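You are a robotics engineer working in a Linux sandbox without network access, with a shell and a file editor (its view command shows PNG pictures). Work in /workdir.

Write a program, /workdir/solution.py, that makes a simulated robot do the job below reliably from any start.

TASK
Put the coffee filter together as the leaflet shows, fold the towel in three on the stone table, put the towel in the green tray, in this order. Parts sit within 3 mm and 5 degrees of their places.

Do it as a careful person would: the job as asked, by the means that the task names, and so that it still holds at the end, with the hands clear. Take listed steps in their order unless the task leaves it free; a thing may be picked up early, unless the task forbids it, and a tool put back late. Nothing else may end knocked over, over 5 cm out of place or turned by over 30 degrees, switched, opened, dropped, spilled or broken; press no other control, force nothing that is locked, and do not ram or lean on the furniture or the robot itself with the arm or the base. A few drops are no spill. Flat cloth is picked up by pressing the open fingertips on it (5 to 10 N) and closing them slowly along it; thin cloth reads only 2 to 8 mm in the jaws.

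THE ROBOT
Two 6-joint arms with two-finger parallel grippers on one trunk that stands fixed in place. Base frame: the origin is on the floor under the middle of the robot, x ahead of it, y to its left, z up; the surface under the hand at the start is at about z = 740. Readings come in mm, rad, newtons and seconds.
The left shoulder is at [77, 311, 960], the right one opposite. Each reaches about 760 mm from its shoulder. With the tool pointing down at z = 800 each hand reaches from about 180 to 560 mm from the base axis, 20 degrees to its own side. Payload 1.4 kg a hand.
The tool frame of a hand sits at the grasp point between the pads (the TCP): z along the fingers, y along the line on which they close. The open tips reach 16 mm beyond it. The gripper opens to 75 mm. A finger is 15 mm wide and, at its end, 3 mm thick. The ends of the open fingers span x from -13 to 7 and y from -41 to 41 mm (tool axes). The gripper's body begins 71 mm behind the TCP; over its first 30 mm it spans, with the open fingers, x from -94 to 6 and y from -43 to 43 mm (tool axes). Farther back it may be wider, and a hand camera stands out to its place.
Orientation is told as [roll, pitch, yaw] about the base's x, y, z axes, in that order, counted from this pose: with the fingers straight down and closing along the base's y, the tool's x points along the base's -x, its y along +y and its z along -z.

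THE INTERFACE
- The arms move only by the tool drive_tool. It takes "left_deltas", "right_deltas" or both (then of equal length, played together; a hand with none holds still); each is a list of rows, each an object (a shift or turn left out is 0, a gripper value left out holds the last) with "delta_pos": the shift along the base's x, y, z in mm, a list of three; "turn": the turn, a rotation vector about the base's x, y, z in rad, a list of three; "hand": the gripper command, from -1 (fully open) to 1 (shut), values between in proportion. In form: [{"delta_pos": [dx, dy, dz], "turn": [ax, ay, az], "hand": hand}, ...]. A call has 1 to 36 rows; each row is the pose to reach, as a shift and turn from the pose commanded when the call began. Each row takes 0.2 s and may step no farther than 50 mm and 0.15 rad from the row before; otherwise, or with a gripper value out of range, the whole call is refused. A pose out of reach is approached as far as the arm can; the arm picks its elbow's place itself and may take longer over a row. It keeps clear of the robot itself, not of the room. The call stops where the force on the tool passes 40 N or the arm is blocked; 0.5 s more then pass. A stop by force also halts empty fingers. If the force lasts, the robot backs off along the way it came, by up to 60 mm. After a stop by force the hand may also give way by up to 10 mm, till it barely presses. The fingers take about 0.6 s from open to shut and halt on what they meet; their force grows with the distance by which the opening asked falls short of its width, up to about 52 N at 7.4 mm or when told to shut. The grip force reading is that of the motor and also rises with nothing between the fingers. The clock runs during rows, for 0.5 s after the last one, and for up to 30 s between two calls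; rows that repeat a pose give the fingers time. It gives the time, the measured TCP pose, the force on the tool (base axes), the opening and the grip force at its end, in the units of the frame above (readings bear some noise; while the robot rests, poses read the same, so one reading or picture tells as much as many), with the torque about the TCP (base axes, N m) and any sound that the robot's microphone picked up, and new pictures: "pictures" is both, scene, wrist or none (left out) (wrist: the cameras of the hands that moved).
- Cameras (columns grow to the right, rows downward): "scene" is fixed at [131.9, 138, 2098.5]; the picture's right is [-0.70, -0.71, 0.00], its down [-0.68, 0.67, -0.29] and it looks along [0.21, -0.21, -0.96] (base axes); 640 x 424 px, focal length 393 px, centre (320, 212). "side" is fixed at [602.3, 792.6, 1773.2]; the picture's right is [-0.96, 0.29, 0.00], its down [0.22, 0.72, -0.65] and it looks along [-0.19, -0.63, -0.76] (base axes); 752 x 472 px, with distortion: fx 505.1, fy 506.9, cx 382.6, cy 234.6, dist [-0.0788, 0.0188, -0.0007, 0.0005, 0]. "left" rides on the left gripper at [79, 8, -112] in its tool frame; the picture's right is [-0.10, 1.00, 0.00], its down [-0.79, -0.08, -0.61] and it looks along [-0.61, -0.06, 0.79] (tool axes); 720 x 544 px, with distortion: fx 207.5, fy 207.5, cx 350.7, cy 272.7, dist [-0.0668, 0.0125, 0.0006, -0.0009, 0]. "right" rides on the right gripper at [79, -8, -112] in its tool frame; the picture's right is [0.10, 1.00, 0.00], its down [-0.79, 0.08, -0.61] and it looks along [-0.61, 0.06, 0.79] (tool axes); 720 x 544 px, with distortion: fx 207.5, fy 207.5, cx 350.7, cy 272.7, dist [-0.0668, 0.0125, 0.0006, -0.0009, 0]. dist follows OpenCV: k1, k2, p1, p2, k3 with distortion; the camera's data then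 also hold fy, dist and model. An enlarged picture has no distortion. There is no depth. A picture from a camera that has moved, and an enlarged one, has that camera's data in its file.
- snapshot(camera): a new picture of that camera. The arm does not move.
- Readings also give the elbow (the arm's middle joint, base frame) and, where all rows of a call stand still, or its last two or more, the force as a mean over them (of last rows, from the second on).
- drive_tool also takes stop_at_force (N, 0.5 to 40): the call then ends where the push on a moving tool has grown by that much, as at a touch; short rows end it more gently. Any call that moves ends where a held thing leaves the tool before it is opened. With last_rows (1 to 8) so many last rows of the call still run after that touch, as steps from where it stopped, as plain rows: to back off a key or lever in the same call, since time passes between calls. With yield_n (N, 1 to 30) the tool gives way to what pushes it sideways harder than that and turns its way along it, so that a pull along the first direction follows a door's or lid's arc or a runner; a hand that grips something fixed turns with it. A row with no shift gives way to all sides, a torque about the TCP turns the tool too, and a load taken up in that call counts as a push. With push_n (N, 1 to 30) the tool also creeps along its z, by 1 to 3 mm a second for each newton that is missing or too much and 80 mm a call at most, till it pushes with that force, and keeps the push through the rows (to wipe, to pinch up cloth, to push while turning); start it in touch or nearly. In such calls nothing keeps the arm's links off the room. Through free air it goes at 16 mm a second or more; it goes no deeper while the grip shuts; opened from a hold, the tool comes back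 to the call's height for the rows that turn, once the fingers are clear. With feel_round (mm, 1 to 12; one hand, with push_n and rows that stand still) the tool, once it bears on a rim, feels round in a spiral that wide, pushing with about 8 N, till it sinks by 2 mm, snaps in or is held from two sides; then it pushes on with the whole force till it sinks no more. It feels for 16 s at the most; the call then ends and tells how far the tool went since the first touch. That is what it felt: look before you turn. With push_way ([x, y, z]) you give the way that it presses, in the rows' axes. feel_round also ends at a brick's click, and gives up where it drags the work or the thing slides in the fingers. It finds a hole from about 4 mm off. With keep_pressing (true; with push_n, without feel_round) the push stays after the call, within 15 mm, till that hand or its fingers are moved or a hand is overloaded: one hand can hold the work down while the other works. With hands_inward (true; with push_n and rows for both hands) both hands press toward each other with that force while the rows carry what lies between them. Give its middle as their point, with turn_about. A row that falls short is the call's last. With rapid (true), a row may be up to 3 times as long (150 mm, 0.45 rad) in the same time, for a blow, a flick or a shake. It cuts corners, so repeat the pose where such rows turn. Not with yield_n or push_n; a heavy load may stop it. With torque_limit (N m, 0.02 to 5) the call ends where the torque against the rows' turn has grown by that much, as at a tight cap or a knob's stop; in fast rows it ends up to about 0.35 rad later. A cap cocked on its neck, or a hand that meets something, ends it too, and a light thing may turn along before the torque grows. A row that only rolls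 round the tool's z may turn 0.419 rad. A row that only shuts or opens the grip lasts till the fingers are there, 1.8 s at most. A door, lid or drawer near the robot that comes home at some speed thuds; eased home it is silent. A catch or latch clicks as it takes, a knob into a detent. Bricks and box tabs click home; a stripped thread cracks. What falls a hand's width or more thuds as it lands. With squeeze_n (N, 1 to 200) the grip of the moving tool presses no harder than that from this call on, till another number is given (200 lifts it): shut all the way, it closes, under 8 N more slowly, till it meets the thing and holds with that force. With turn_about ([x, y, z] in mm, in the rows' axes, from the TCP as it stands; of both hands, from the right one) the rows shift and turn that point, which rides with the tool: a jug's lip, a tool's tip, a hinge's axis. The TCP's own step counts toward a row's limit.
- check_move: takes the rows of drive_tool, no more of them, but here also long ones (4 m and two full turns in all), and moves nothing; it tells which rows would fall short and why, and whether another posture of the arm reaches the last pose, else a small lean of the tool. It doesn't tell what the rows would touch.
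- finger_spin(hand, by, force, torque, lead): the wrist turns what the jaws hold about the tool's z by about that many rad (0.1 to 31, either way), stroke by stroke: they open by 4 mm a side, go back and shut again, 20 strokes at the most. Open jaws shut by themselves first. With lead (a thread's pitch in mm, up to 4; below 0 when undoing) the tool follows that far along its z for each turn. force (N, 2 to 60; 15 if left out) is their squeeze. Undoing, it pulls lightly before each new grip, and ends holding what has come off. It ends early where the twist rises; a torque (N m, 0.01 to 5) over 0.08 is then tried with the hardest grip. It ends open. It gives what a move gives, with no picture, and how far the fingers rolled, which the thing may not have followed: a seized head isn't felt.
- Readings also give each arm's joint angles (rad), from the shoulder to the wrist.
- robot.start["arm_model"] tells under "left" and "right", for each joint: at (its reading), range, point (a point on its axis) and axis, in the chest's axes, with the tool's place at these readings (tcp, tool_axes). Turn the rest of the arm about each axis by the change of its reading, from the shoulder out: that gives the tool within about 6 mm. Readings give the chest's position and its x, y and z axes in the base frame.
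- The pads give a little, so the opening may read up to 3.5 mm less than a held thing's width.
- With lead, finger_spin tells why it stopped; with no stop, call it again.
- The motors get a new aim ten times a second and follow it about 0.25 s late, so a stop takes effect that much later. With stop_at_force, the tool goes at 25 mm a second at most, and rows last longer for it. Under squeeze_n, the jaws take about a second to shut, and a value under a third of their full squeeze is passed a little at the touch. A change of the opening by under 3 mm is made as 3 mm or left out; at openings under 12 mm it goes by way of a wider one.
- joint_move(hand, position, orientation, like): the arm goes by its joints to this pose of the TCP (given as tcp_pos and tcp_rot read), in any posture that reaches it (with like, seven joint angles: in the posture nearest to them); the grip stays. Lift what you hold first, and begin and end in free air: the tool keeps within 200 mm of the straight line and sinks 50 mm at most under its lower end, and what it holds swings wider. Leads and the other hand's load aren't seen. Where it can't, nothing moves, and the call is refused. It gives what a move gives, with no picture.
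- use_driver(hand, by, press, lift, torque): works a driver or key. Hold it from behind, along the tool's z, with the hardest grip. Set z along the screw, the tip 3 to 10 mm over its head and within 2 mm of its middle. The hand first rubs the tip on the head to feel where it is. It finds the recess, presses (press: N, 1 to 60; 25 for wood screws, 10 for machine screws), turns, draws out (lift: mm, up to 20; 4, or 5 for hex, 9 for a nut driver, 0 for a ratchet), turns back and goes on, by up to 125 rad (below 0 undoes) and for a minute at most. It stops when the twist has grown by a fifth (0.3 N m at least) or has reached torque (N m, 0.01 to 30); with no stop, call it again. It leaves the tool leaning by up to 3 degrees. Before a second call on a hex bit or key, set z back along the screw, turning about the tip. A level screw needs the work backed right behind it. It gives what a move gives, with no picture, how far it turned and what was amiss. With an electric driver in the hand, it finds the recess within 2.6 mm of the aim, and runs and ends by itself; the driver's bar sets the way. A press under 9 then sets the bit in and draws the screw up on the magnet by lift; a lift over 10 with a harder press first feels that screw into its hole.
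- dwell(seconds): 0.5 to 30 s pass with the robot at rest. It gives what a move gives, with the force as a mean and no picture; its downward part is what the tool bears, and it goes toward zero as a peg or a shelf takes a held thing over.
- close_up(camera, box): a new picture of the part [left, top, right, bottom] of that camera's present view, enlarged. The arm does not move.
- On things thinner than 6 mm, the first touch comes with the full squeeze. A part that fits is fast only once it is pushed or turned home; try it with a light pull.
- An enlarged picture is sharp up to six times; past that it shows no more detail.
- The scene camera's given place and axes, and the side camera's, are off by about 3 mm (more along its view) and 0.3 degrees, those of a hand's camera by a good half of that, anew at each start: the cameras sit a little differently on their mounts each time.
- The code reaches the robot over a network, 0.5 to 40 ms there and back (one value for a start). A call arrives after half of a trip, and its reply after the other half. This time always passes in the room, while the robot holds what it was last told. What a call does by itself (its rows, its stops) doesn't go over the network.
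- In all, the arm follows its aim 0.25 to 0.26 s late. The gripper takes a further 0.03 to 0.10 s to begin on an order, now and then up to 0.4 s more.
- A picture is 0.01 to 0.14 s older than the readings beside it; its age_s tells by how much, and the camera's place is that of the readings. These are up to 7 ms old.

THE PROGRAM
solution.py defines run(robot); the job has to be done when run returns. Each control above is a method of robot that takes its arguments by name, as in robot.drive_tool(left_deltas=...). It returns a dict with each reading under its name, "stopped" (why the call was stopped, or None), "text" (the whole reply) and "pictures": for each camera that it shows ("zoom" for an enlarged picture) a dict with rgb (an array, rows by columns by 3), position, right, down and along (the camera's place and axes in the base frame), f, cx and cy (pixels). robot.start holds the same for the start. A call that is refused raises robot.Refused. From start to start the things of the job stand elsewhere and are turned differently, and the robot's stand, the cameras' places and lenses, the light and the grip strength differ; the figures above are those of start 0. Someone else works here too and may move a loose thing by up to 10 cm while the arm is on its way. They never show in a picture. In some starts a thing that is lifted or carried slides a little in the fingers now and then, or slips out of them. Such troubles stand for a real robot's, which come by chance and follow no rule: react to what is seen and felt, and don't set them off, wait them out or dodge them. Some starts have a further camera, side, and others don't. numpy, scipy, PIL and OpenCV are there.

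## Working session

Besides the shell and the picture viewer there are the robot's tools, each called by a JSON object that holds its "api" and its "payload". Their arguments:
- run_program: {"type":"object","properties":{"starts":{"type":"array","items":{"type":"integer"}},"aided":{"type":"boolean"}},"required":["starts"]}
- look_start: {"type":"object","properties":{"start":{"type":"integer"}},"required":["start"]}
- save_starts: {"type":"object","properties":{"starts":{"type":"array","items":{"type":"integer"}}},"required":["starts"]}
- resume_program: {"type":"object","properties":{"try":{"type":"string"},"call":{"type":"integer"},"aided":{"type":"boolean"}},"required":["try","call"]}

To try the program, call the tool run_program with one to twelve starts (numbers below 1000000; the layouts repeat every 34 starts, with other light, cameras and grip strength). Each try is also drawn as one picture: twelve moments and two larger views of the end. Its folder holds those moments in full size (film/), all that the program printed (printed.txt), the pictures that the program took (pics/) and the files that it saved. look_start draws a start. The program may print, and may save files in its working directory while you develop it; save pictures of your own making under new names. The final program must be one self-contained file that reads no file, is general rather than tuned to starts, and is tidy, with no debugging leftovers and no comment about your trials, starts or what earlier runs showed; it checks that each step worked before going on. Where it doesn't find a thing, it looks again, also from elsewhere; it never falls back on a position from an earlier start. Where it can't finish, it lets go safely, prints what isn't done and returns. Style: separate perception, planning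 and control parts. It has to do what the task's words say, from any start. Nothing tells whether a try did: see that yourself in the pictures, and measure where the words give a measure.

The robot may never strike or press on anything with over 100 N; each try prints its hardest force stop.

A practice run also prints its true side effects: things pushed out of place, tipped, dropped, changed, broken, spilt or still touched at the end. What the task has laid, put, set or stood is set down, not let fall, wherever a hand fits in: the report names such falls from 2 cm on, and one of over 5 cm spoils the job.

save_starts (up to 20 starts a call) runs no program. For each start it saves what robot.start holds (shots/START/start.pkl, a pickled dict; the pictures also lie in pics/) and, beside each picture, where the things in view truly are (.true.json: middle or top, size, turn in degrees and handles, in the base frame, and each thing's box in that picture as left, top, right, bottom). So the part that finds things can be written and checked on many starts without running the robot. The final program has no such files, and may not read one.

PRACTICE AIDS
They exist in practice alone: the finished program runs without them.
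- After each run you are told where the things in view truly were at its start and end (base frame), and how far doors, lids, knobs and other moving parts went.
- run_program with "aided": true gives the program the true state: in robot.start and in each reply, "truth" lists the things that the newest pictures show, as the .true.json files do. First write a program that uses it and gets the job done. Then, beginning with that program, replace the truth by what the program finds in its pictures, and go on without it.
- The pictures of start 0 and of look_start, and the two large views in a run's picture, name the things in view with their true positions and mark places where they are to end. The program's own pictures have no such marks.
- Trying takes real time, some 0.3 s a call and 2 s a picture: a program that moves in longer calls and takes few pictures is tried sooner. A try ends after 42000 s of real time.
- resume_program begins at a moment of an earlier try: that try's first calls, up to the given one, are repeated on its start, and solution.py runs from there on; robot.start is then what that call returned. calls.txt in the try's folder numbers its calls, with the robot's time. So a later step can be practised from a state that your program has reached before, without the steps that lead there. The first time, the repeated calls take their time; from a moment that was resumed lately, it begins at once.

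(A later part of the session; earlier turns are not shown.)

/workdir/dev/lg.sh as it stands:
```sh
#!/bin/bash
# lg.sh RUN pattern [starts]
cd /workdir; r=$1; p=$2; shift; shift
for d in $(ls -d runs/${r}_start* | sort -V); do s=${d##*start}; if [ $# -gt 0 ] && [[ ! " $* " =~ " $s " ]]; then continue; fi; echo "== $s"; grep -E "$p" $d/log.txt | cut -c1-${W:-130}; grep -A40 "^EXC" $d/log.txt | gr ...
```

{"api": "run_program", "payload": {"starts": [22,24,25,28,29,30,31,33,34,36,39,41], "aided": true}}

```text
start 22: the program ran to its end; ended at 510 s after 388 calls; force stops 0; side effects: none; picture: runs/032_start22/film.png
truly, at the start (base frame, mm): plain filter cup middle [549.0, 227.0, 777.0], turned -105.0 degrees; pierced filter chamber middle [441.0, 234.0, 782.0], turned 107.0 degrees; filter plunger middle [300.0, 336.0, 771.0], turned 175.0 degrees; filter lid middle [278.0, 183.0, 758.0], turned -88.0 degrees; towel middle [459.0, -85.0, 767.0], its own corners [[502.0, -104.0, 741.0], [451.0, -160.0, 741.0], [502.0, -169.0, 756.0], [407.0, -60.0, 799.0]], 15% lying open; stone table top [595.0, -50.0, 740.0], turned -90.0 degrees; towel tray top [420.0, -320.0, 744.0], turned -72.0 degrees; coffee filter board middle [430.0, 260.0, 744.0], turned -90.0 degrees; green tray middle [420.0, -320.0, 751.0], turned -72.0 degrees
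truly, at the end (base frame, mm): plain filter cup middle [469.0, 298.0, 777.0], turned -64.0 degrees; pierced filter chamber middle [469.0, 299.0, 833.0], turned 79.0 degrees; filter plunger middle [467.0, 299.0, 831.0], turned 144.0 degrees; filter lid middle [469.0, 298.0, 873.0], turned -27.0 degrees; towel middle [412.0, -305.0, 753.0], its own corners [[518.0, -214.0, 745.0], [283.0, -327.0, 745.0], [312.0, -409.0, 771.0], [560.0, -286.0, 745.0]], 32% lying open; stone table top [595.0, -50.0, 740.0], turned -90.0 degrees; towel tray top [420.0, -320.0, 744.0], turned -72.0 degrees; green tray middle [420.0, -320.0, 751.0], turned -72.0 degrees; coffee filter board middle [430.0, 260.0, 744.0], turned -90.0 degrees

start 24: the program ran to its end; ended at 537 s after 413 calls; force stops 0; side effects: none; picture: runs/032_start24/film.png
truly, at the start (base frame, mm): plain filter cup middle [516.0, 312.0, 777.0], turned 38.0 degrees; pierced filter chamber middle [267.0, 263.0, 782.0], turned -90.0 degrees; filter plunger middle [360.0, 230.0, 771.0], turned -90.0 degrees; filter lid middle [406.0, 311.0, 761.0], turned 94.0 degrees; towel middle [425.0, -60.0, 767.0], its own corners [[469.0, -68.0, 741.0], [435.0, -156.0, 741.0], [451.0, -132.0, 765.0], [351.0, 12.0, 741.0]], 17% lying open; stone table top [545.0, -50.0, 740.0], turned -90.0 degrees; towel tray top [377.0, -311.0, 744.0], turned -83.0 degrees; green tray middle [377.0, -311.0, 751.0], turned -83.0 degrees; coffee filter board middle [371.0, 308.0, 744.0], turned -86.0 degrees
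truly, at the end (base frame, mm): plain filter cup middle [470.0, 344.0, 777.0], turned 43.0 degrees; pierced filter chamber middle [470.0, 344.0, 833.0], turned -18.0 degrees; filter plunger middle [468.0, 344.0, 831.0], turned -70.0 degrees; filter lid middle [470.0, 344.0, 873.0], turned 74.0 degrees; towel middle [352.0, -338.0, 750.0], its own corners [[487.0, -285.0, 745.0], [207.0, -297.0, 745.0], [231.0, -408.0, 778.0], [472.0, -293.0, 752.0]], 34% lying open; stone table top [545.0, -50.0, 740.0], turned -90.0 degrees; towel tray top [376.0, -327.0, 744.0], turned -83.0 degrees; coffee filter board middle [371.0, 308.0, 744.0], turned -86.0 degrees; green tray middle [376.0, -327.0, 751.0], turned -83.0 degrees

start 25: the program ran to its end; ended at 757 s after 556 calls; force stops 1, the hardest at 43 N; side effects: none; picture: runs/032_start25/film.png
truly, at the start (base frame, mm): plain filter cup middle [517.0, 305.0, 777.0], turned -135.0 degrees; pierced filter chamber middle [271.0, 292.0, 779.0], turned 89.0 degrees; filter plunger middle [323.0, 214.0, 773.0], turned -86.0 degrees; filter lid middle [416.0, 193.0, 761.0], turned 110.0 degrees; towel middle [495.0, -51.0, 763.0], its own corners [[541.0, -52.0, 741.0], [520.0, -154.0, 741.0], [537.0, -134.0, 766.0], [507.0, 54.0, 741.0]], 22% lying open; stone table top [595.0, -50.0, 740.0], turned -90.0 degrees; towel tray top [403.0, -402.0, 744.0], turned -77.0 degrees; coffee filter board middle [397.0, 234.0, 744.0], turned -80.0 degrees; green tray middle [403.0, -402.0, 751.0], turned -77.0 degrees
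truly, at the end (base frame, mm): plain filter cup middle [501.0, 272.0, 777.0], turned -138.0 degrees; pierced filter chamber middle [500.0, 272.0, 833.0], turned 148.0 degrees; filter plunger middle [499.0, 271.0, 831.0], turned -72.0 degrees; filter lid middle [500.0, 272.0, 873.0], turned 123.0 degrees; towel middle [367.0, -44.0, 745.0], its own corners [[397.0, 169.0, 759.0], [422.0, -6.0, 748.0], [411.0, -253.0, 772.0], [418.0, -87.0, 741.0]], 39% lying open; stone table top [595.0, -50.0, 740.0], turned -90.0 degrees; towel tray top [403.0, -402.0, 744.0], turned -77.0 degrees; green tray middle [403.0, -402.0, 751.0], turned -77.0 degrees; coffee filter board middle [399.0, 234.0, 744.0], turned -80.0 degrees

start 28: the program ran to its end; ended at 646 s after 494 calls; force stops 0; side effects: none; picture: runs/032_start28/film.png
truly, at the start (base frame, mm): plain filter cup middle [530.0, 286.0, 774.0], turned -143.0 degrees; pierced filter chamber middle [372.0, 346.0, 782.0], turned 97.0 degrees; filter plunger middle [279.0, 380.0, 773.0], turned 71.0 degrees; filter lid middle [486.0, 413.0, 761.0], turned -66.0 degrees; towel middle [454.0, 22.0, 761.0], its own corners [[515.0, 24.0, 741.0], [488.0, -67.0, 741.0], [453.0, -60.0, 786.0], [349.0, 82.0, 768.0]], 24% lying open; stone table top [595.0, 50.0, 740.0], turned -90.0 degrees; towel tray top [416.0, -289.0, 744.0], turned -85.0 degrees; coffee filter board middle [407.0, 350.0, 744.0], turned -83.0 degrees; green tray middle [416.0, -289.0, 751.0], turned -85.0 degrees
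truly, at the end (base frame, mm): plain filter cup middle [449.0, 352.0, 777.0], turned -132.0 degrees; pierced filter chamber middle [449.0, 353.0, 833.0], turned 92.0 degrees; filter plunger middle [451.0, 351.0, 831.0], turned 73.0 degrees; filter lid middle [450.0, 353.0, 873.0], turned -75.0 degrees; towel middle [420.0, -288.0, 755.0], its own corners [[459.0, -239.0, 745.0], [465.0, -272.0, 757.0], [255.0, -320.0, 745.0], [499.0, -302.0, 781.0]], 31% lying open; stone table top [595.0, 50.0, 740.0], turned -90.0 degrees; towel tray top [416.0, -289.0, 744.0], turned -85.0 degrees; coffee filter board middle [407.0, 350.0, 744.0], turned -83.0 degrees; green tray middle [416.0, -289.0, 751.0], turned -85.0 degrees

start 29: the program ran to its end; ended at 718 s after 528 calls; force stops 0; side effects: none; picture: runs/032_start29/film.png
truly, at the start (base frame, mm): plain filter cup middle [311.0, 141.0, 774.0], turned -83.0 degrees; pierced filter chamber middle [217.0, 187.0, 780.0], turned -128.0 degrees; filter plunger middle [274.0, 278.0, 773.0], turned -76.0 degrees; filter lid middle [417.0, 215.0, 761.0], turned 87.0 degrees; towel middle [447.0, -99.0, 768.0], its own corners [[491.0, -119.0, 741.0], [443.0, -190.0, 741.0], [477.0, -168.0, 778.0], [369.0, 13.0, 759.0]], 18% lying open; stone table top [545.0, -100.0, 740.0], turned -90.0 degrees; towel tray top [374.0, -399.0, 744.0], turned -98.0 degrees; coffee filter board middle [382.0, 217.0, 744.0], turned -93.0 degrees; green tray middle [374.0, -399.0, 751.0], turned -98.0 degrees
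truly, at the end (base frame, mm): plain filter cup middle [340.0, 222.0, 777.0], turned -68.0 degrees; pierced filter chamber middle [339.0, 222.0, 833.0], turned -110.0 degrees; filter plunger middle [340.0, 220.0, 831.0], turned -41.0 degrees; filter lid middle [339.0, 222.0, 873.0], turned 119.0 degrees; towel middle [415.0, -394.0, 760.0], its own corners [[410.0, -450.0, 745.0], [214.0, -393.0, 748.0], [485.0, -289.0, 748.0], [502.0, -388.0, 745.0]], 39% lying open; stone table top [545.0, -100.0, 740.0], turned -90.0 degrees; towel tray top [374.0, -399.0, 744.0], turned -98.0 degrees; green tray middle [374.0, -399.0, 751.0], turned -98.0 degrees; coffee filter board middle [382.0, 217.0, 744.0], turned -93.0 degrees

start 30: the program ran to its end; ended at 464 s after 366 calls; force stops 0; side effects: none; picture: runs/032_start30/film.png
truly, at the start (base frame, mm): plain filter cup middle [575.0, 377.0, 775.0], turned -89.0 degrees; pierced filter chamber middle [389.0, 321.0, 782.0], turned 83.0 degrees; filter plunger middle [413.0, 241.0, 771.0], turned 0.0 degrees; filter lid middle [458.0, 313.0, 761.0], turned 83.0 degrees; towel middle [494.0, 33.0, 767.0], its own corners [[540.0, 20.0, 741.0], [498.0, -77.0, 741.0], [522.0, -50.0, 753.0], [460.0, 152.0, 775.0]], 17% lying open; stone table top [595.0, 0.0, 740.0], turned -90.0 degrees; towel tray top [423.0, -274.0, 744.0], turned -87.0 degrees; coffee filter board middle [424.0, 317.0, 744.0], turned -97.0 degrees; green tray middle [423.0, -274.0, 751.0], turned -87.0 degrees
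truly, at the end (base frame, mm): plain filter cup middle [339.0, 367.0, 777.0], turned -123.0 degrees; pierced filter chamber middle [340.0, 368.0, 833.0], turned 101.0 degrees; filter plunger middle [340.0, 366.0, 831.0], turned 24.0 degrees; filter lid middle [340.0, 367.0, 873.0], turned 82.0 degrees; towel middle [418.0, -273.0, 755.0], its own corners [[541.0, -352.0, 753.0], [286.0, -334.0, 746.0], [285.0, -252.0, 759.0], [507.0, -198.0, 745.0]], 34% lying open; stone table top [595.0, 0.0, 740.0], turned -90.0 degrees; towel tray top [423.0, -274.0, 744.0], turned -87.0 degrees; green tray middle [423.0, -274.0, 751.0], turned -87.0 degrees; coffee filter board middle [424.0, 317.0, 744.0], turned -97.0 degrees

start 31: the program ran to its end; ended at 748 s after 508 calls; force stops 0; side effects: checked towel is still touched; picture: runs/032_start31/film.png
truly, at the start (base frame, mm): plain filter cup middle [572.0, 208.0, 775.0], turned 61.0 degrees; pierced filter chamber middle [388.0, 262.0, 782.0], turned 98.0 degrees; filter plunger middle [293.0, 330.0, 770.0], turned 46.0 degrees; filter lid middle [553.0, 317.0, 761.0], turned 171.0 degrees; towel middle [422.0, -11.0, 764.0], its own corners [[471.0, -48.0, 741.0], [484.0, -121.0, 741.0], [467.0, -86.0, 773.0], [439.0, 106.0, 741.0]], 21% lying open; stone table top [595.0, -50.0, 740.0], turned -90.0 degrees; towel tray top [404.0, -340.0, 744.0], turned -94.0 degrees; coffee filter board middle [423.0, 267.0, 744.0], turned -82.0 degrees; green tray middle [404.0, -340.0, 751.0], turned -94.0 degrees
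truly, at the end (base frame, mm): plain filter cup middle [466.0, 273.0, 777.0], turned 67.0 degrees; pierced filter chamber middle [467.0, 273.0, 833.0], turned 98.0 degrees; filter plunger middle [465.0, 272.0, 831.0], turned 2.0 degrees; filter lid middle [467.0, 273.0, 873.0], turned -171.0 degrees; towel middle [352.0, -42.0, 749.0], its own corners [[383.0, 182.0, 759.0], [434.0, 23.0, 741.0], [295.0, -236.0, 816.0], [417.0, -98.0, 741.0]], 40% lying open; stone table top [595.0, -50.0, 740.0], turned -90.0 degrees; towel tray top [404.0, -357.0, 744.0], turned -93.0 degrees; green tray middle [404.0, -357.0, 751.0], turned -93.0 degrees; coffee filter board middle [423.0, 267.0, 744.0], turned -82.0 degrees

start 33: the program ran to its end; ended at 695 s after 516 calls; force stops 0; side effects: none; picture: runs/032_start33/film.png
truly, at the start (base frame, mm): plain filter cup middle [516.0, 396.0, 777.0], turned 114.0 degrees; pierced filter chamber middle [322.0, 430.0, 782.0], turned -56.0 degrees; filter plunger middle [269.0, 327.0, 773.0], turned 119.0 degrees; filter lid middle [410.0, 385.0, 761.0], turned 93.0 degrees; towel middle [388.0, 2.0, 759.0], its own corners [[442.0, -5.0, 741.0], [401.0, -84.0, 741.0], [420.0, -82.0, 756.0], [295.0, 35.0, 741.0]], 22% lying open; stone table top [545.0, 50.0, 740.0], turned -90.0 degrees; towel tray top [363.0, -196.0, 744.0], turned -90.0 degrees; green tray middle [363.0, -196.0, 751.0], turned -90.0 degrees; coffee filter board middle [375.0, 383.0, 744.0], turned -87.0 degrees
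truly, at the end (base frame, mm): plain filter cup middle [477.0, 414.0, 777.0], turned 115.0 degrees; pierced filter chamber middle [476.0, 414.0, 833.0], turned -67.0 degrees; filter plunger middle [474.0, 413.0, 831.0], turned 78.0 degrees; filter lid middle [475.0, 414.0, 873.0], turned 81.0 degrees; towel middle [347.0, 95.0, 744.0], its own corners [[461.0, 223.0, 741.0], [444.0, -27.0, 741.0], [385.0, 18.0, 757.0], [367.0, 234.0, 741.0]], 57% lying open; stone table top [545.0, 50.0, 740.0], turned -90.0 degrees; towel tray top [363.0, -196.0, 744.0], turned -90.0 degrees; green tray middle [363.0, -196.0, 751.0], turned -90.0 degrees; coffee filter board middle [375.0, 383.0, 744.0], turned -87.0 degrees

start 34: the program ran to its end; ended at 497 s after 377 calls; force stops 0; side effects: checked towel is still touched; picture: runs/032_start34/film.png
truly, at the start (base frame, mm): plain filter cup middle [513.0, 236.0, 777.0], turned -84.0 degrees; pierced filter chamber middle [397.0, 287.0, 779.0], turned 83.0 degrees; filter plunger middle [232.0, 169.0, 773.0], turned 129.0 degrees; filter lid middle [407.0, 206.0, 761.0], turned 90.0 degrees; towel middle [470.0, -71.0, 768.0], its own corners [[510.0, -86.0, 741.0], [473.0, -181.0, 741.0], [502.0, -143.0, 776.0], [420.0, -23.0, 743.0]], 16% lying open; stone table top [545.0, -100.0, 740.0], turned -90.0 degrees; towel tray top [347.0, -455.0, 744.0], turned -83.0 degrees; coffee filter board middle [372.0, 206.0, 744.0], turned -90.0 degrees; green tray middle [347.0, -455.0, 751.0], turned -83.0 degrees
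truly, at the end (base frame, mm): plain filter cup middle [473.0, 237.0, 777.0], turned -87.0 degrees; pierced filter chamber middle [474.0, 236.0, 833.0], turned 72.0 degrees; filter plunger middle [474.0, 234.0, 831.0], turned -155.0 degrees; filter lid middle [475.0, 236.0, 873.0], turned 63.0 degrees; towel middle [459.0, -398.0, 879.0], its own corners [[476.0, -311.0, 741.0], [418.0, -415.0, 745.0], [492.0, -450.0, 971.0], [455.0, -434.0, 835.0]], 13% lying open; stone table top [545.0, -100.0, 740.0], turned -90.0 degrees; towel tray top [347.0, -455.0, 744.0], turned -83.0 degrees; green tray middle [347.0, -455.0, 751.0], turned -83.0 degrees; coffee filter board middle [372.0, 206.0, 744.0], turned -90.0 degrees

start 36: the program ran to its end; ended at 782 s after 596 calls; force stops 0; side effects: checked towel is still touched; picture: runs/032_start36/film.png
truly, at the start (base frame, mm): plain filter cup middle [568.0, 279.0, 775.0], turned -71.0 degrees; pierced filter chamber middle [372.0, 250.0, 782.0], turned 91.0 degrees; filter plunger middle [272.0, 287.0, 773.0], turned 126.0 degrees; filter lid middle [468.0, 202.0, 761.0], turned 41.0 degrees; towel middle [516.0, -14.0, 763.0], its own corners [[558.0, -32.0, 741.0], [512.0, -128.0, 741.0], [546.0, -94.0, 769.0], [583.0, 88.0, 741.0]], 22% lying open; stone table top [595.0, -50.0, 740.0], turned -90.0 degrees; towel tray top [386.0, -386.0, 744.0], turned -93.0 degrees; coffee filter board middle [407.0, 251.0, 744.0], turned -89.0 degrees; green tray middle [386.0, -386.0, 751.0], turned -93.0 degrees
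truly, at the end (base frame, mm): plain filter cup middle [472.0, 272.0, 777.0], turned -105.0 degrees; pierced filter chamber middle [471.0, 272.0, 833.0], turned 103.0 degrees; filter plunger middle [471.0, 271.0, 831.0], turned 176.0 degrees; filter lid middle [471.0, 272.0, 873.0], turned -39.0 degrees; towel middle [329.0, 7.0, 749.0], its own corners [[305.0, -227.0, 741.0], [446.0, -61.0, 741.0], [298.0, 212.0, 783.0], [449.0, 66.0, 761.0]], 45% lying open; stone table top [595.0, -50.0, 740.0], turned -90.0 degrees; towel tray top [386.0, -386.0, 744.0], turned -93.0 degrees; coffee filter board middle [407.0, 251.0, 744.0], turned -89.0 degrees; coffee filter leaflet middle [840.0, 203.0, 873.0], turned -92.0 degrees; green tray middle [386.0, -386.0, 751.0], turned -93.0 degrees

start 39: the program ran to its end; ended at 241 s after 262 calls; force stops 0; side effects: none; picture: runs/032_start39/film.png
truly, at the start (base frame, mm): plain filter cup middle [520.0, 223.0, 777.0], turned -105.0 degrees; pierced filter chamber middle [410.0, 92.0, 779.0], turned 19.0 degrees; filter plunger middle [330.0, 228.0, 773.0], turned -115.0 degrees; filter lid middle [554.0, 114.0, 758.0], turned -5.0 degrees; towel middle [460.0, -211.0, 760.0], its own corners [[526.0, -224.0, 741.0], [477.0, -284.0, 741.0], [451.0, -330.0, 753.0], [359.0, -89.0, 741.0]], 29% lying open; stone table top [595.0, -150.0, 740.0], turned -90.0 degrees; towel tray top [441.0, -485.0, 744.0], turned -75.0 degrees; coffee filter board middle [406.0, 174.0, 744.0], turned -84.0 degrees; green tray middle [441.0, -485.0, 751.0], turned -75.0 degrees
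truly, at the end (base frame, mm): plain filter cup middle [474.0, 206.0, 777.0], turned -109.0 degrees; pierced filter chamber middle [474.0, 207.0, 833.0], turned 35.0 degrees; filter plunger middle [473.0, 206.0, 831.0], turned -114.0 degrees; filter lid middle [475.0, 206.0, 873.0], turned 2.0 degrees; towel middle [460.0, -211.0, 760.0], its own corners [[526.0, -224.0, 741.0], [477.0, -284.0, 741.0], [451.0, -330.0, 753.0], [359.0, -89.0, 741.0]], 29% lying open; stone table top [595.0, -150.0, 740.0], turned -90.0 degrees; towel tray top [441.0, -485.0, 744.0], turned -75.0 degrees; coffee filter board middle [406.0, 174.0, 744.0], turned -84.0 degrees; green tray middle [441.0, -485.0, 751.0], turned -75.0 degrees

start 41: the program ran to its end; ended at 751 s after 569 calls; force stops 0; side effects: none; picture: runs/032_start41/film.png
truly, at the start (base frame, mm): plain filter cup middle [532.0, 343.0, 777.0], turned 176.0 degrees; pierced filter chamber middle [377.0, 298.0, 779.0], turned 85.0 degrees; filter plunger middle [290.0, 422.0, 773.0], turned -11.0 degrees; filter lid middle [479.0, 430.0, 761.0], turned 159.0 degrees; towel middle [408.0, 105.0, 769.0], its own corners [[452.0, 114.0, 741.0], [429.0, 12.0, 741.0], [441.0, 10.0, 760.0], [335.0, 156.0, 749.0]], 16% lying open; stone table top [595.0, 50.0, 740.0], turned -90.0 degrees; towel tray top [413.0, -200.0, 744.0], turned -87.0 degrees; coffee filter board middle [406.0, 384.0, 744.0], turned -83.0 degrees; green tray middle [413.0, -200.0, 751.0], turned -87.0 degrees
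truly, at the end (base frame, mm): plain filter cup middle [420.0, 386.0, 777.0], turned -174.0 degrees; pierced filter chamber middle [419.0, 386.0, 833.0], turned 99.0 degrees; filter plunger middle [418.0, 387.0, 831.0], turned -52.0 degrees; filter lid middle [420.0, 386.0, 873.0], turned -177.0 degrees; towel middle [450.0, -170.0, 760.0], its own corners [[543.0, -43.0, 743.0], [515.0, -127.0, 792.0], [284.0, -262.0, 750.0], [543.0, -208.0, 761.0]], 36% lying open; stone table top [595.0, 50.0, 740.0], turned -90.0 degrees; towel tray top [413.0, -200.0, 744.0], turned -87.0 degrees; coffee filter board middle [406.0, 384.0, 744.0], turned -83.0 degrees; green tray middle [413.0, -200.0, 751.0], turned -87.0 degrees
```

```bash
cd /workdir; W=120 dev/lg.sh 032 'TROUBLE|FILTERFAIL|PACKET|CHECKPOINT f_' | sed 's/run>run>run>//; s/if .*raise SystemError//' | cut -c1-130; for d in runs/032_start*; do s=${d##*start}; awk -v s=$s '/^LOOK/{t=$3; n=$2} /^PINCH/ {print s,n,t,$2,$3,$4,$5,$9,$11}' $d/log.txt; done > /tmp/p.txt; awk '{k=$3"_"$6; n[k]++; ok[k]+=($8>0.2)} END{for(k in n) print k, ok[k]"/"n[k]}' /tmp/p.txt | sort | tr '\n' ';'; echo; for d in runs/032_start*; do echo -n "${d##*start}: "; grep ^LOOK $d/log.txt | awk '{printf "%s%s ", substr($2,2), substr($3,1,1) substr($3,5,1)}'; echo; done
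```

```text
== 22
CHECKPOINT f_372 372
PACKET 283 x 129 fill 0.92 [(264, 2)]
CHECKPOINT f_385 385
PACKET 269 x 137 fill 0.82 [(262, 4)]
== 24
CHECKPOINT f_397 397
PACKET 287 x 128 fill 0.90 [(272, 2)]
CHECKPOINT f_410 410
PACKET 283 x 141 fill 0.86 [(125, 1), (106, 0)]
== 25
CHECKPOINT f_412 412
PACKET 295 x 131 fill 0.88 [(262, 8)]
CHECKPOINT f_425 425
PACKET 288 x 144 fill 0.82 [(276, 4)]
CHECKPOINT f_510 510
PACKET 288 x 131 fill 0.92 [(261, 3)]
CHECKPOINT f_523 523
PACKET 284 x 136 fill 0.87 [(276, 2)]
from_table>dev_sv>    ('time')>SystemError: time>
== 28
CHECKPOINT f_458 458
PACKET 286 x 129 fill 0.92 [(259, 1)]
CHECKPOINT f_470 470
PACKET 306 x 156 fill 0.66 [(265, 2), (119, 1)]
CHECKPOINT f_487 487
PACKET 301 x 166 fill 0.62 [(265, 3), (30, 0)]
TROUBLE #490 no hand can take the towel to the tray run>from_table>into_tray>tray_way
CHECKPOINT f_491 491
PACKET 301 x 164 fill 0.62 [(265, 3), (29, 0)]
== 29
CHECKPOINT f_515 515
PACKET 286 x 131 fill 0.92 [(259, 4)]
CHECKPOINT f_528 528
from_table>dev_sv>    ('time')>SystemError: time>
== 30
CHECKPOINT f_349 349
PACKET 289 x 135 fill 0.81 [(174, 1)]
CHECKPOINT f_363 363
PACKET 276 x 151 fill 0.82 [(261, 3)]
== 31
dev_g>    ('time')>SystemError: time>
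== 33
CHECKPOINT f_429 429
PACKET 287 x 138 fill 0.87 [(233, 3)]
CHECKPOINT f_443 443
PACKET 309 x 204 fill 0.64 [(124, 1), (49, 0)]
from_table>dev_sv>    ('time')>SystemError: time>
== 34
CHECKPOINT f_336 336
PACKET 285 x 133 fill 0.92 [(242, 10)]
CHECKPOINT f_349 349
PACKET 405 x 182 fill 0.59 [(204, 1), (205, 3)]
CHECKPOINT f_364 364
PACKET 390 x 174 fill 0.61 [(205, 2), (182, 9)]
from_table>into_tray>carry>play>call>call>_answer>
== 36
dev_g>    ('time')>SystemError: time>
== 39
TROUBLE #254 the towel is not to be seen run>from_table>survey
TROUBLE #255 the towel is not to be seen run>from_table>survey
TROUBLE #256 the towel is not to be seen run>from_table>survey
TROUBLE #257 the towel is not to be seen run>from_table>survey
TROUBLE #258 the towel is not to be seen run>from_table>survey
TROUBLE #259 the towel is not to be seen run>from_table>survey
TROUBLE #260 the towel is not to be seen run>from_table>survey
TROUBLE #261 the towel is not to be seen run>from_table>survey
from_table>dev_sv>survey>    raise Failure("the towel is not to be seen")><run_path>.Failure: the towel is not to be seen>
== 41
CHECKPOINT f_430 430
PACKET 283 x 144 fill 0.84 [(230, 8)]
CHECKPOINT f_442 442
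PACKET 300 x 184 fill 0.62 [(127, 0), (64, 0), (53, 0)]
CHECKPOINT f_556 556
PACKET 286 x 129 fill 0.93 [(222, 7)]
CHECKPOINT f_569 569
from_table>dev_sv>    ('time')>SystemError: time>
chan_end 6/6;chan_flat 27/31;one__flat 9/9;one__tip 32/32;survF_flat 3/3;survF_tip 14/18;surv_end 3/5;surv_flat 39/42;surv_tip 15/15;
22: 232s 248o 260o 275b 279c 300b 312o 325b 330c 351b 358s 367f 375sF 388sF 
24: 226s 238o 254b 259c 276b 281c 291o 306b 313s 327o 340o 354b 359c 376b 383s 392f 400sF 413sF 
25: 311s 323o 338b 343c 358b 365s 378s 391b 398s 407f 415sF 428sF 442o 454o 468b 473c 489b 496s 505f 513sF 526sF 538o 552b 
28: 324s 338o 350o 365b 370c 385b 392s 407f 413b 420s 436b 443s 453f 461sF 473sF 490sF 494sF 
29: 282s 294o 310b 314c 329b 336s 351o 366b 371c 380o 395b 400c 409o 424b 428c 447o 463b 468c 483b 490s 501s 510f 518sF 
30: 239s 250o 262b 276o 289o 304b 309c 328b 335s 344f 352sF 366sF 
31: 223s 234o 242s 254o 270b 277s 290o 302o 314b 318c 328o 339b 343c 360b 364c 387b 392c 408b 415s 430s 444o 456o 471b 476c 486o 502b 506c 
33: 254s 268o 280o 293b 298c 314b 321s 330f 336b 343s 352f 358b 363c 386b 391c 408b 415s 424f 432sF 446sF 458o 471b 476c 490b 497s 506f 512b 
34: 231s 245o 257o 270b 275c 293b 298c 315b 322s 331f 339sF 352sF 367sF 
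36: 267s 279o 294b 306o 321b 333o 348b 352c 371b 383o 401b 406c 425b 437o 450b 455c 480o 492b 496c 515b 519c 540b 544c 561b 565c 587b 592c 
39: 
41: 298s 310o 318s 330o 343b 347c 366b 371c 387b 394s 409b 416s 425f 433sF 445sF 457o 470b 475c 490b 494c 516b 521c 536b 543s 551f 559sF 
```

```bash
cd /workdir; wc -l src/*.py; ls dev; ls runs | tail -15
```

```text
    23 src/a_head.py
   278 src/b_geometry.py
   162 src/d_room.py
   105 src/dd_parts.py
   214 src/e_towel.py
   127 src/f_plan.py
   123 src/fa_plan_filter.py
   266 src/fb_plan_towel.py
   282 src/g_control.py
   101 src/h_job.py
    88 src/k_cloth.py
   347 src/l_filter_job.py
   229 src/m_towel_job.py
  2345 total
S.py
cal0.py
cal1.py
cal10.pkl
cal2.py
cal23.pkl
cal27.pkl
cal3.py
calv.py
calw.py
calx.py
cl0.py
cl1.py
common.py
e1.py
e10.py
e11.py
e12.py
e13.py
e14.py
e15.py
e16.py
e17.py
e18.py
e19.py
e2.py
e20.py
e21.py
e3.py
e4.py
e5.py
e6.py
e7.py
e8.py
e9.py
ed.py
fl.py
harness.py
lg.sh
lib0.py
lib1.py
lib1b.py
m.png
mk.sh
mont.py
off.py
pick.py
t1.py
t10.py
t11.py
t12.py
t13.py
t14.py
t15.py
t16.py
t17.py
t18.py
t19.py
t2.py
t20.py
t21.py
t22.py
t23.py
t24.py
t25.py
t26.py
t27.py
t28.py
t29.py
t3.py
t30.py
t31.py
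t32.py
t4.py
t5.py
t6.py
t7.py
t8.py
t9.py
tops.sh
tw.py
undefined.py
v1.py
v2.py
vis.py
z_wrap.py
031_start27
031_start3
031_start9
032_start22
032_start24
032_start25
032_start28
032_start29
032_start30
032_start31
032_start33
032_start34
032_start36
032_start39
032_start41
```

```bash
cd /workdir; cat src/m_towel_job.py
```

```text
# ======================================================================== the job: the towel

class TowelJob:
    """Open the towel, fold it in three and lay it in the tray.

    The towel is opened by going from hold to hold. Hung from one hand, its lowest point is a corner;
    laid from two corners, it shows the others; laid from the corners of a short edge, it lies flat.
    """

    def __init__(self, bench):
        self.bench, self.rig = bench, bench.rig
        self.hands = ClothHands(bench)
        self.planner = TowelPlanner(bench.room, self.rig)
        self.span, self.ages = NARROW, dict.fromkeys(SIDES, 0)
        self.by_hem, self.folded, self.refusals = False, False, 0

    def run(self):
        troubles = []
        for _ in range(90):
            self.hands.open_empty()
            held = self.hands.holding()
            try:
                if (self.from_table, self.from_one_hand, self.from_both_hands)[len(held)]():
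                    return
            except Failure as trouble:
                troubles.append(trouble)
                if len(troubles) > 8:
                    raise
                self.put_down()
        raise Failure("the towel does not come to lie right")

    # ---- looking

    def cloth_in(self, camera, view, middle, half):
        room, arms = self.bench.room, [arm for side, arm in self.rig.arms.items() if side != camera]
        return Cloth(view, middle, half, self.bench.table_colours[camera],
                     lambda xy: (room.table.distance(xy) > 40) | (room.board.distance(xy) < 4),
                     lambda xy: behind_arms(arms, view.position, xy))

    def look(self, camera, middle, half):
        """The cloth round a place, in an enlarged picture."""
        ring = at(middle + half * heading(np.arange(16) * np.pi / 8), TABLE_Z)
        return self.cloth_in(camera, self.rig.close_up(camera, ring), middle, half)

    def survey(self):
        """The whole towel, wherever it lies, with the hands out of the way."""
        self.bench.park()
        view = self.rig.picture("scene")
        if self.bench.find_again(view):
            self.planner = TowelPlanner(self.bench.room, self.rig)
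        cloth = self.cloth_in("scene", view, self.bench.table.middle, 520.0)
        if not cloth.tips:
            raise Failure("the towel is not to be seen")
        middle, radius = cv2.minEnclosingCircle(cloth.points.astype(np.float32))
        return self.look("scene", np.array(middle), radius + 65)

    def accepts(self, flaw):
        """Whether a flaw of so many mm will do. Each refusal makes the next verdict a little milder."""
        good = flaw < 14 + 6 * self.refusals
        self.refusals += not good
        return good

    # ---- handling

    def go(self, choices, step=40.0, **options):
        """Follow the first of these ways that is clear."""
        self.hands.carry(self.planner.first_fit(choices, step), step, **options)

    def take(self, pinches):
        """Pinch, trying a hand that misses once more; lets go of all if one stays empty."""
        held = self.hands.pinch(pinches)
        missed = {side: pinch.deeper() for side, pinch in pinches.items() if side not in held}
        if missed:
            self.hands.let_go(missed)
            held += self.hands.pinch(missed)
        for side, pinch in pinches.items():
            self.ages[side] = 0
            if side not in held:
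                self.planner.missed.append(pinch.edge.point)
        if len(held) < len(pinches):
            self.hands.let_go(pinches)
        self.span, self.by_hem = NARROW, False
        return len(held) == len(pinches)

    def both_hold(self):
        return len(self.hands.holding()) == 2

    def put_down(self):
        """Lower what the hands still hold to the table and let go."""
        sides = self.hands.holding()
        if sides:
            middle = np.mean([self.hands.tip(side)[:2] for side in sides], axis=0)
            ways = ({side: [self.hands.stance(side) * [1, 1, 0, 1, 1]
                            + stance(share * (self.planner.lane.point(-130, 0) - middle), TABLE_Z + height, 0)]
                     for side in sides} for height in (25, 70, 140) for share in (1.0, 0.6, 0.3, 0.0))
            way = next((way for way in ways if self.planner.fits(way, 40.0)), None)
            if way:
                self.hands.carry(way)
            self.hands.let_go(sides)

    def lift(self):
        """Lift the towel with both hands till it hangs; tells whether both still hold it."""
        stances = {side: self.hands.stance(side) for side in SIDES}
        self.go(self.planner.gathers(stances, TABLE_Z + hang_depth(self.span) + 25, max(self.span - 20, NARROW)))
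        return self.both_hold()

    def stretch(self):
        """Draw the hanging towel taut; tells whether both hands still hold it."""
        planner, hands = self.planner, self.hands
        along, aside = planner.lane.local(hands.tip("left") / 2 + hands.tip("right") / 2)
        for span in np.arange(self.span, 460, 24):
            way = planner.abreast([(along, aside, TABLE_Z + hang_depth(self.span) + 25, span)])
            if not self.both_hold() or not planner.fits(way):
                break
            hands.carry(way)
            if hands.tension() > 3.2:
                break
        self.span = max(hands.span() - 5, NARROW)
        return self.both_hold()

    def lay(self):
        spans = np.arange(self.span, NARROW - 1, -50)[:3]
        self.go(itertools.chain(*map(self.planner.lays, spans)))
        self.ages = {side: age + 1 for side, age in self.ages.items()}
        return self.both_hold()

    def turn_back(self):
        """Turn the end that hangs from the hands back on to the towel and let go."""
        lane, hands = self.planner.lane, self.hands
        end = -THIRD - Pinch.INSET - 12
        hands.carry({side: [stance(lane.point(along, lane.local(hands.tip(side))[1]), TABLE_Z + height, lane.angle)
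                            for along, height in ((end - 65, 85), (end - 35, 42), (end, 12))] for side in SIDES}, 30.0)
        hands.let_go(SIDES)

    def fold(self):
        """Lay the towel away from the robot and, if its near edge lies well, fold it; tells whether it has."""
        planner, hands = self.planner, self.hands
        self.go(planner.forward_lays(self.span), best_tilt=0.5)
        hem = self.both_hold() and planner.hem(self.look("scene", planner.lane.point(-130, 0), 240.0), -1)
        if hem and self.accepts(hem.flaw):
            hands.carry(planner.zigzag(hem, self.span), (40.0, 25.0, 25.0, 25.0, 20.0), best_tilt=0.5)
            self.folded = self.both_hold()
            hands.let_go(SIDES)
        return self.folded

    # ---- the next step, by how the towel is held

    def from_table(self):
        """Go on with the towel as it lies; tells whether the job is done."""
        planner, cloth = self.planner, self.survey()
        self.folded = self.folded and cloth.is_folded()
        if self.folded:
            if self.bench.slab("tray").distance(cloth.points).max() < 0:
                return True
            self.into_tray(cloth)
            return False
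        hem = planner.hem(cloth, 1)
        pinches = planner.hem_pinches(hem) if hem else {}
        if len(pinches) == 2:
            if self.take(pinches):
                self.span, self.by_hem = max(self.hands.span() - 4, NARROW), self.accepts(hem.flaw)
        elif self.take(pinches or dict([planner.first_pinch(cloth)])) and pinches:
            self.go([planner.hem_pull(*pinches.popitem())], 20.0)
            self.hands.let_go(self.hands.holding())
        return False

    def from_one_hand(self):
        """Let the towel hang, lay its lower end out and take that with the other hand."""
        planner, hands = self.planner, self.hands
        side, = hands.holding()
        other = OTHER[side]
        self.bench.park([other])
        first, last = planner.tail_line(side)
        hands.carry({side: [hands.raised(side, TABLE_Z + 160)] + planner.through(side, [(first, CORNER_HANG_Z)])[side]})
        if not hands.holding([side]):
            return
        self.rig.stand({other: [0.0]})
        view = self.rig.close_up(other, around(hands.tip(side) - [0, 0, 300], 190))
        length = float(np.clip(hang_length(view, hands.tip(side), self.bench.table_colours[other]) - 20, 200, 430))
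        keep = length > 340
        hands.carry(planner.through(side, [(first, TABLE_Z + length + 25),
                                           (first + 0.3 * (last - first), TABLE_Z + length - 35),
                                           (last, TABLE_Z + max(length - 235, 30))] + [(last, TABLE_Z + 30)] * (not keep)))
        if not keep:
            hands.let_go([side])
            self.bench.park([side])
        spot = first + 0.25 * (last - first)
        self.go(planner.lookouts(other, spot), 45.0, openings={other: FULL_OPENING}, best_tilt=0.35)
        cloth = self.look(other, spot, 180.0)
        pinch = cloth.tips and planner.pinch_at(other, cloth.tip(unit(first - last)), hands.stance(side) if keep else None)
        if pinch:
            self.take({other: pinch})
            self.span = length - 60 if keep else NARROW
        elif keep:
            self.bench.park([other])
            hands.carry(planner.through(side, [(last, TABLE_Z + 30)]))
            hands.let_go([side])

    def from_both_hands(self):
        """Fold the towel if it hangs by a whole hem. Otherwise lay it out, for a better hold."""
        by_hem, self.by_hem = self.by_hem, False
        if not self.lift() or by_hem and (self.fold() or not self.both_hold() or not self.lift()):
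            return
        if (by_hem or self.stretch()) and self.lay():
            cloth = self.look("scene", self.planner.lane.point(-90, 0), 260.0)
            if self.planner.hem(cloth, 1):
                self.turn_back()
            else:
                self.change_hold(cloth)

    def change_hold(self, cloth):
        """Let go with one hand and take a corner that lies free with it."""
        planner, hands = self.planner, self.hands
        side, pinch = (planner.next_pinch(cloth, {side: hands.stance(side) for side in SIDES}, self.ages)
                       or (max(SIDES, key=self.ages.get), None))
        hands.let_go([side])
        corner = pinch and self.look(side, pinch.edge.point, 170.0).corner_near(pinch.edge.point)
        pinch = corner and planner.pinch_at(side, corner, hands.stance(OTHER[side]))
        if pinch:
            self.take({side: pinch})

    def into_tray(self, cloth):
        """Take the folded towel by one end and draw it down into the tray."""
        side, pinch, way = self.planner.tray_way(cloth.box())
        if self.take({side: pinch}):
            self.hands.carry({side: way}, 25.0)
            self.hands.let_go([side], pinch.width)
```

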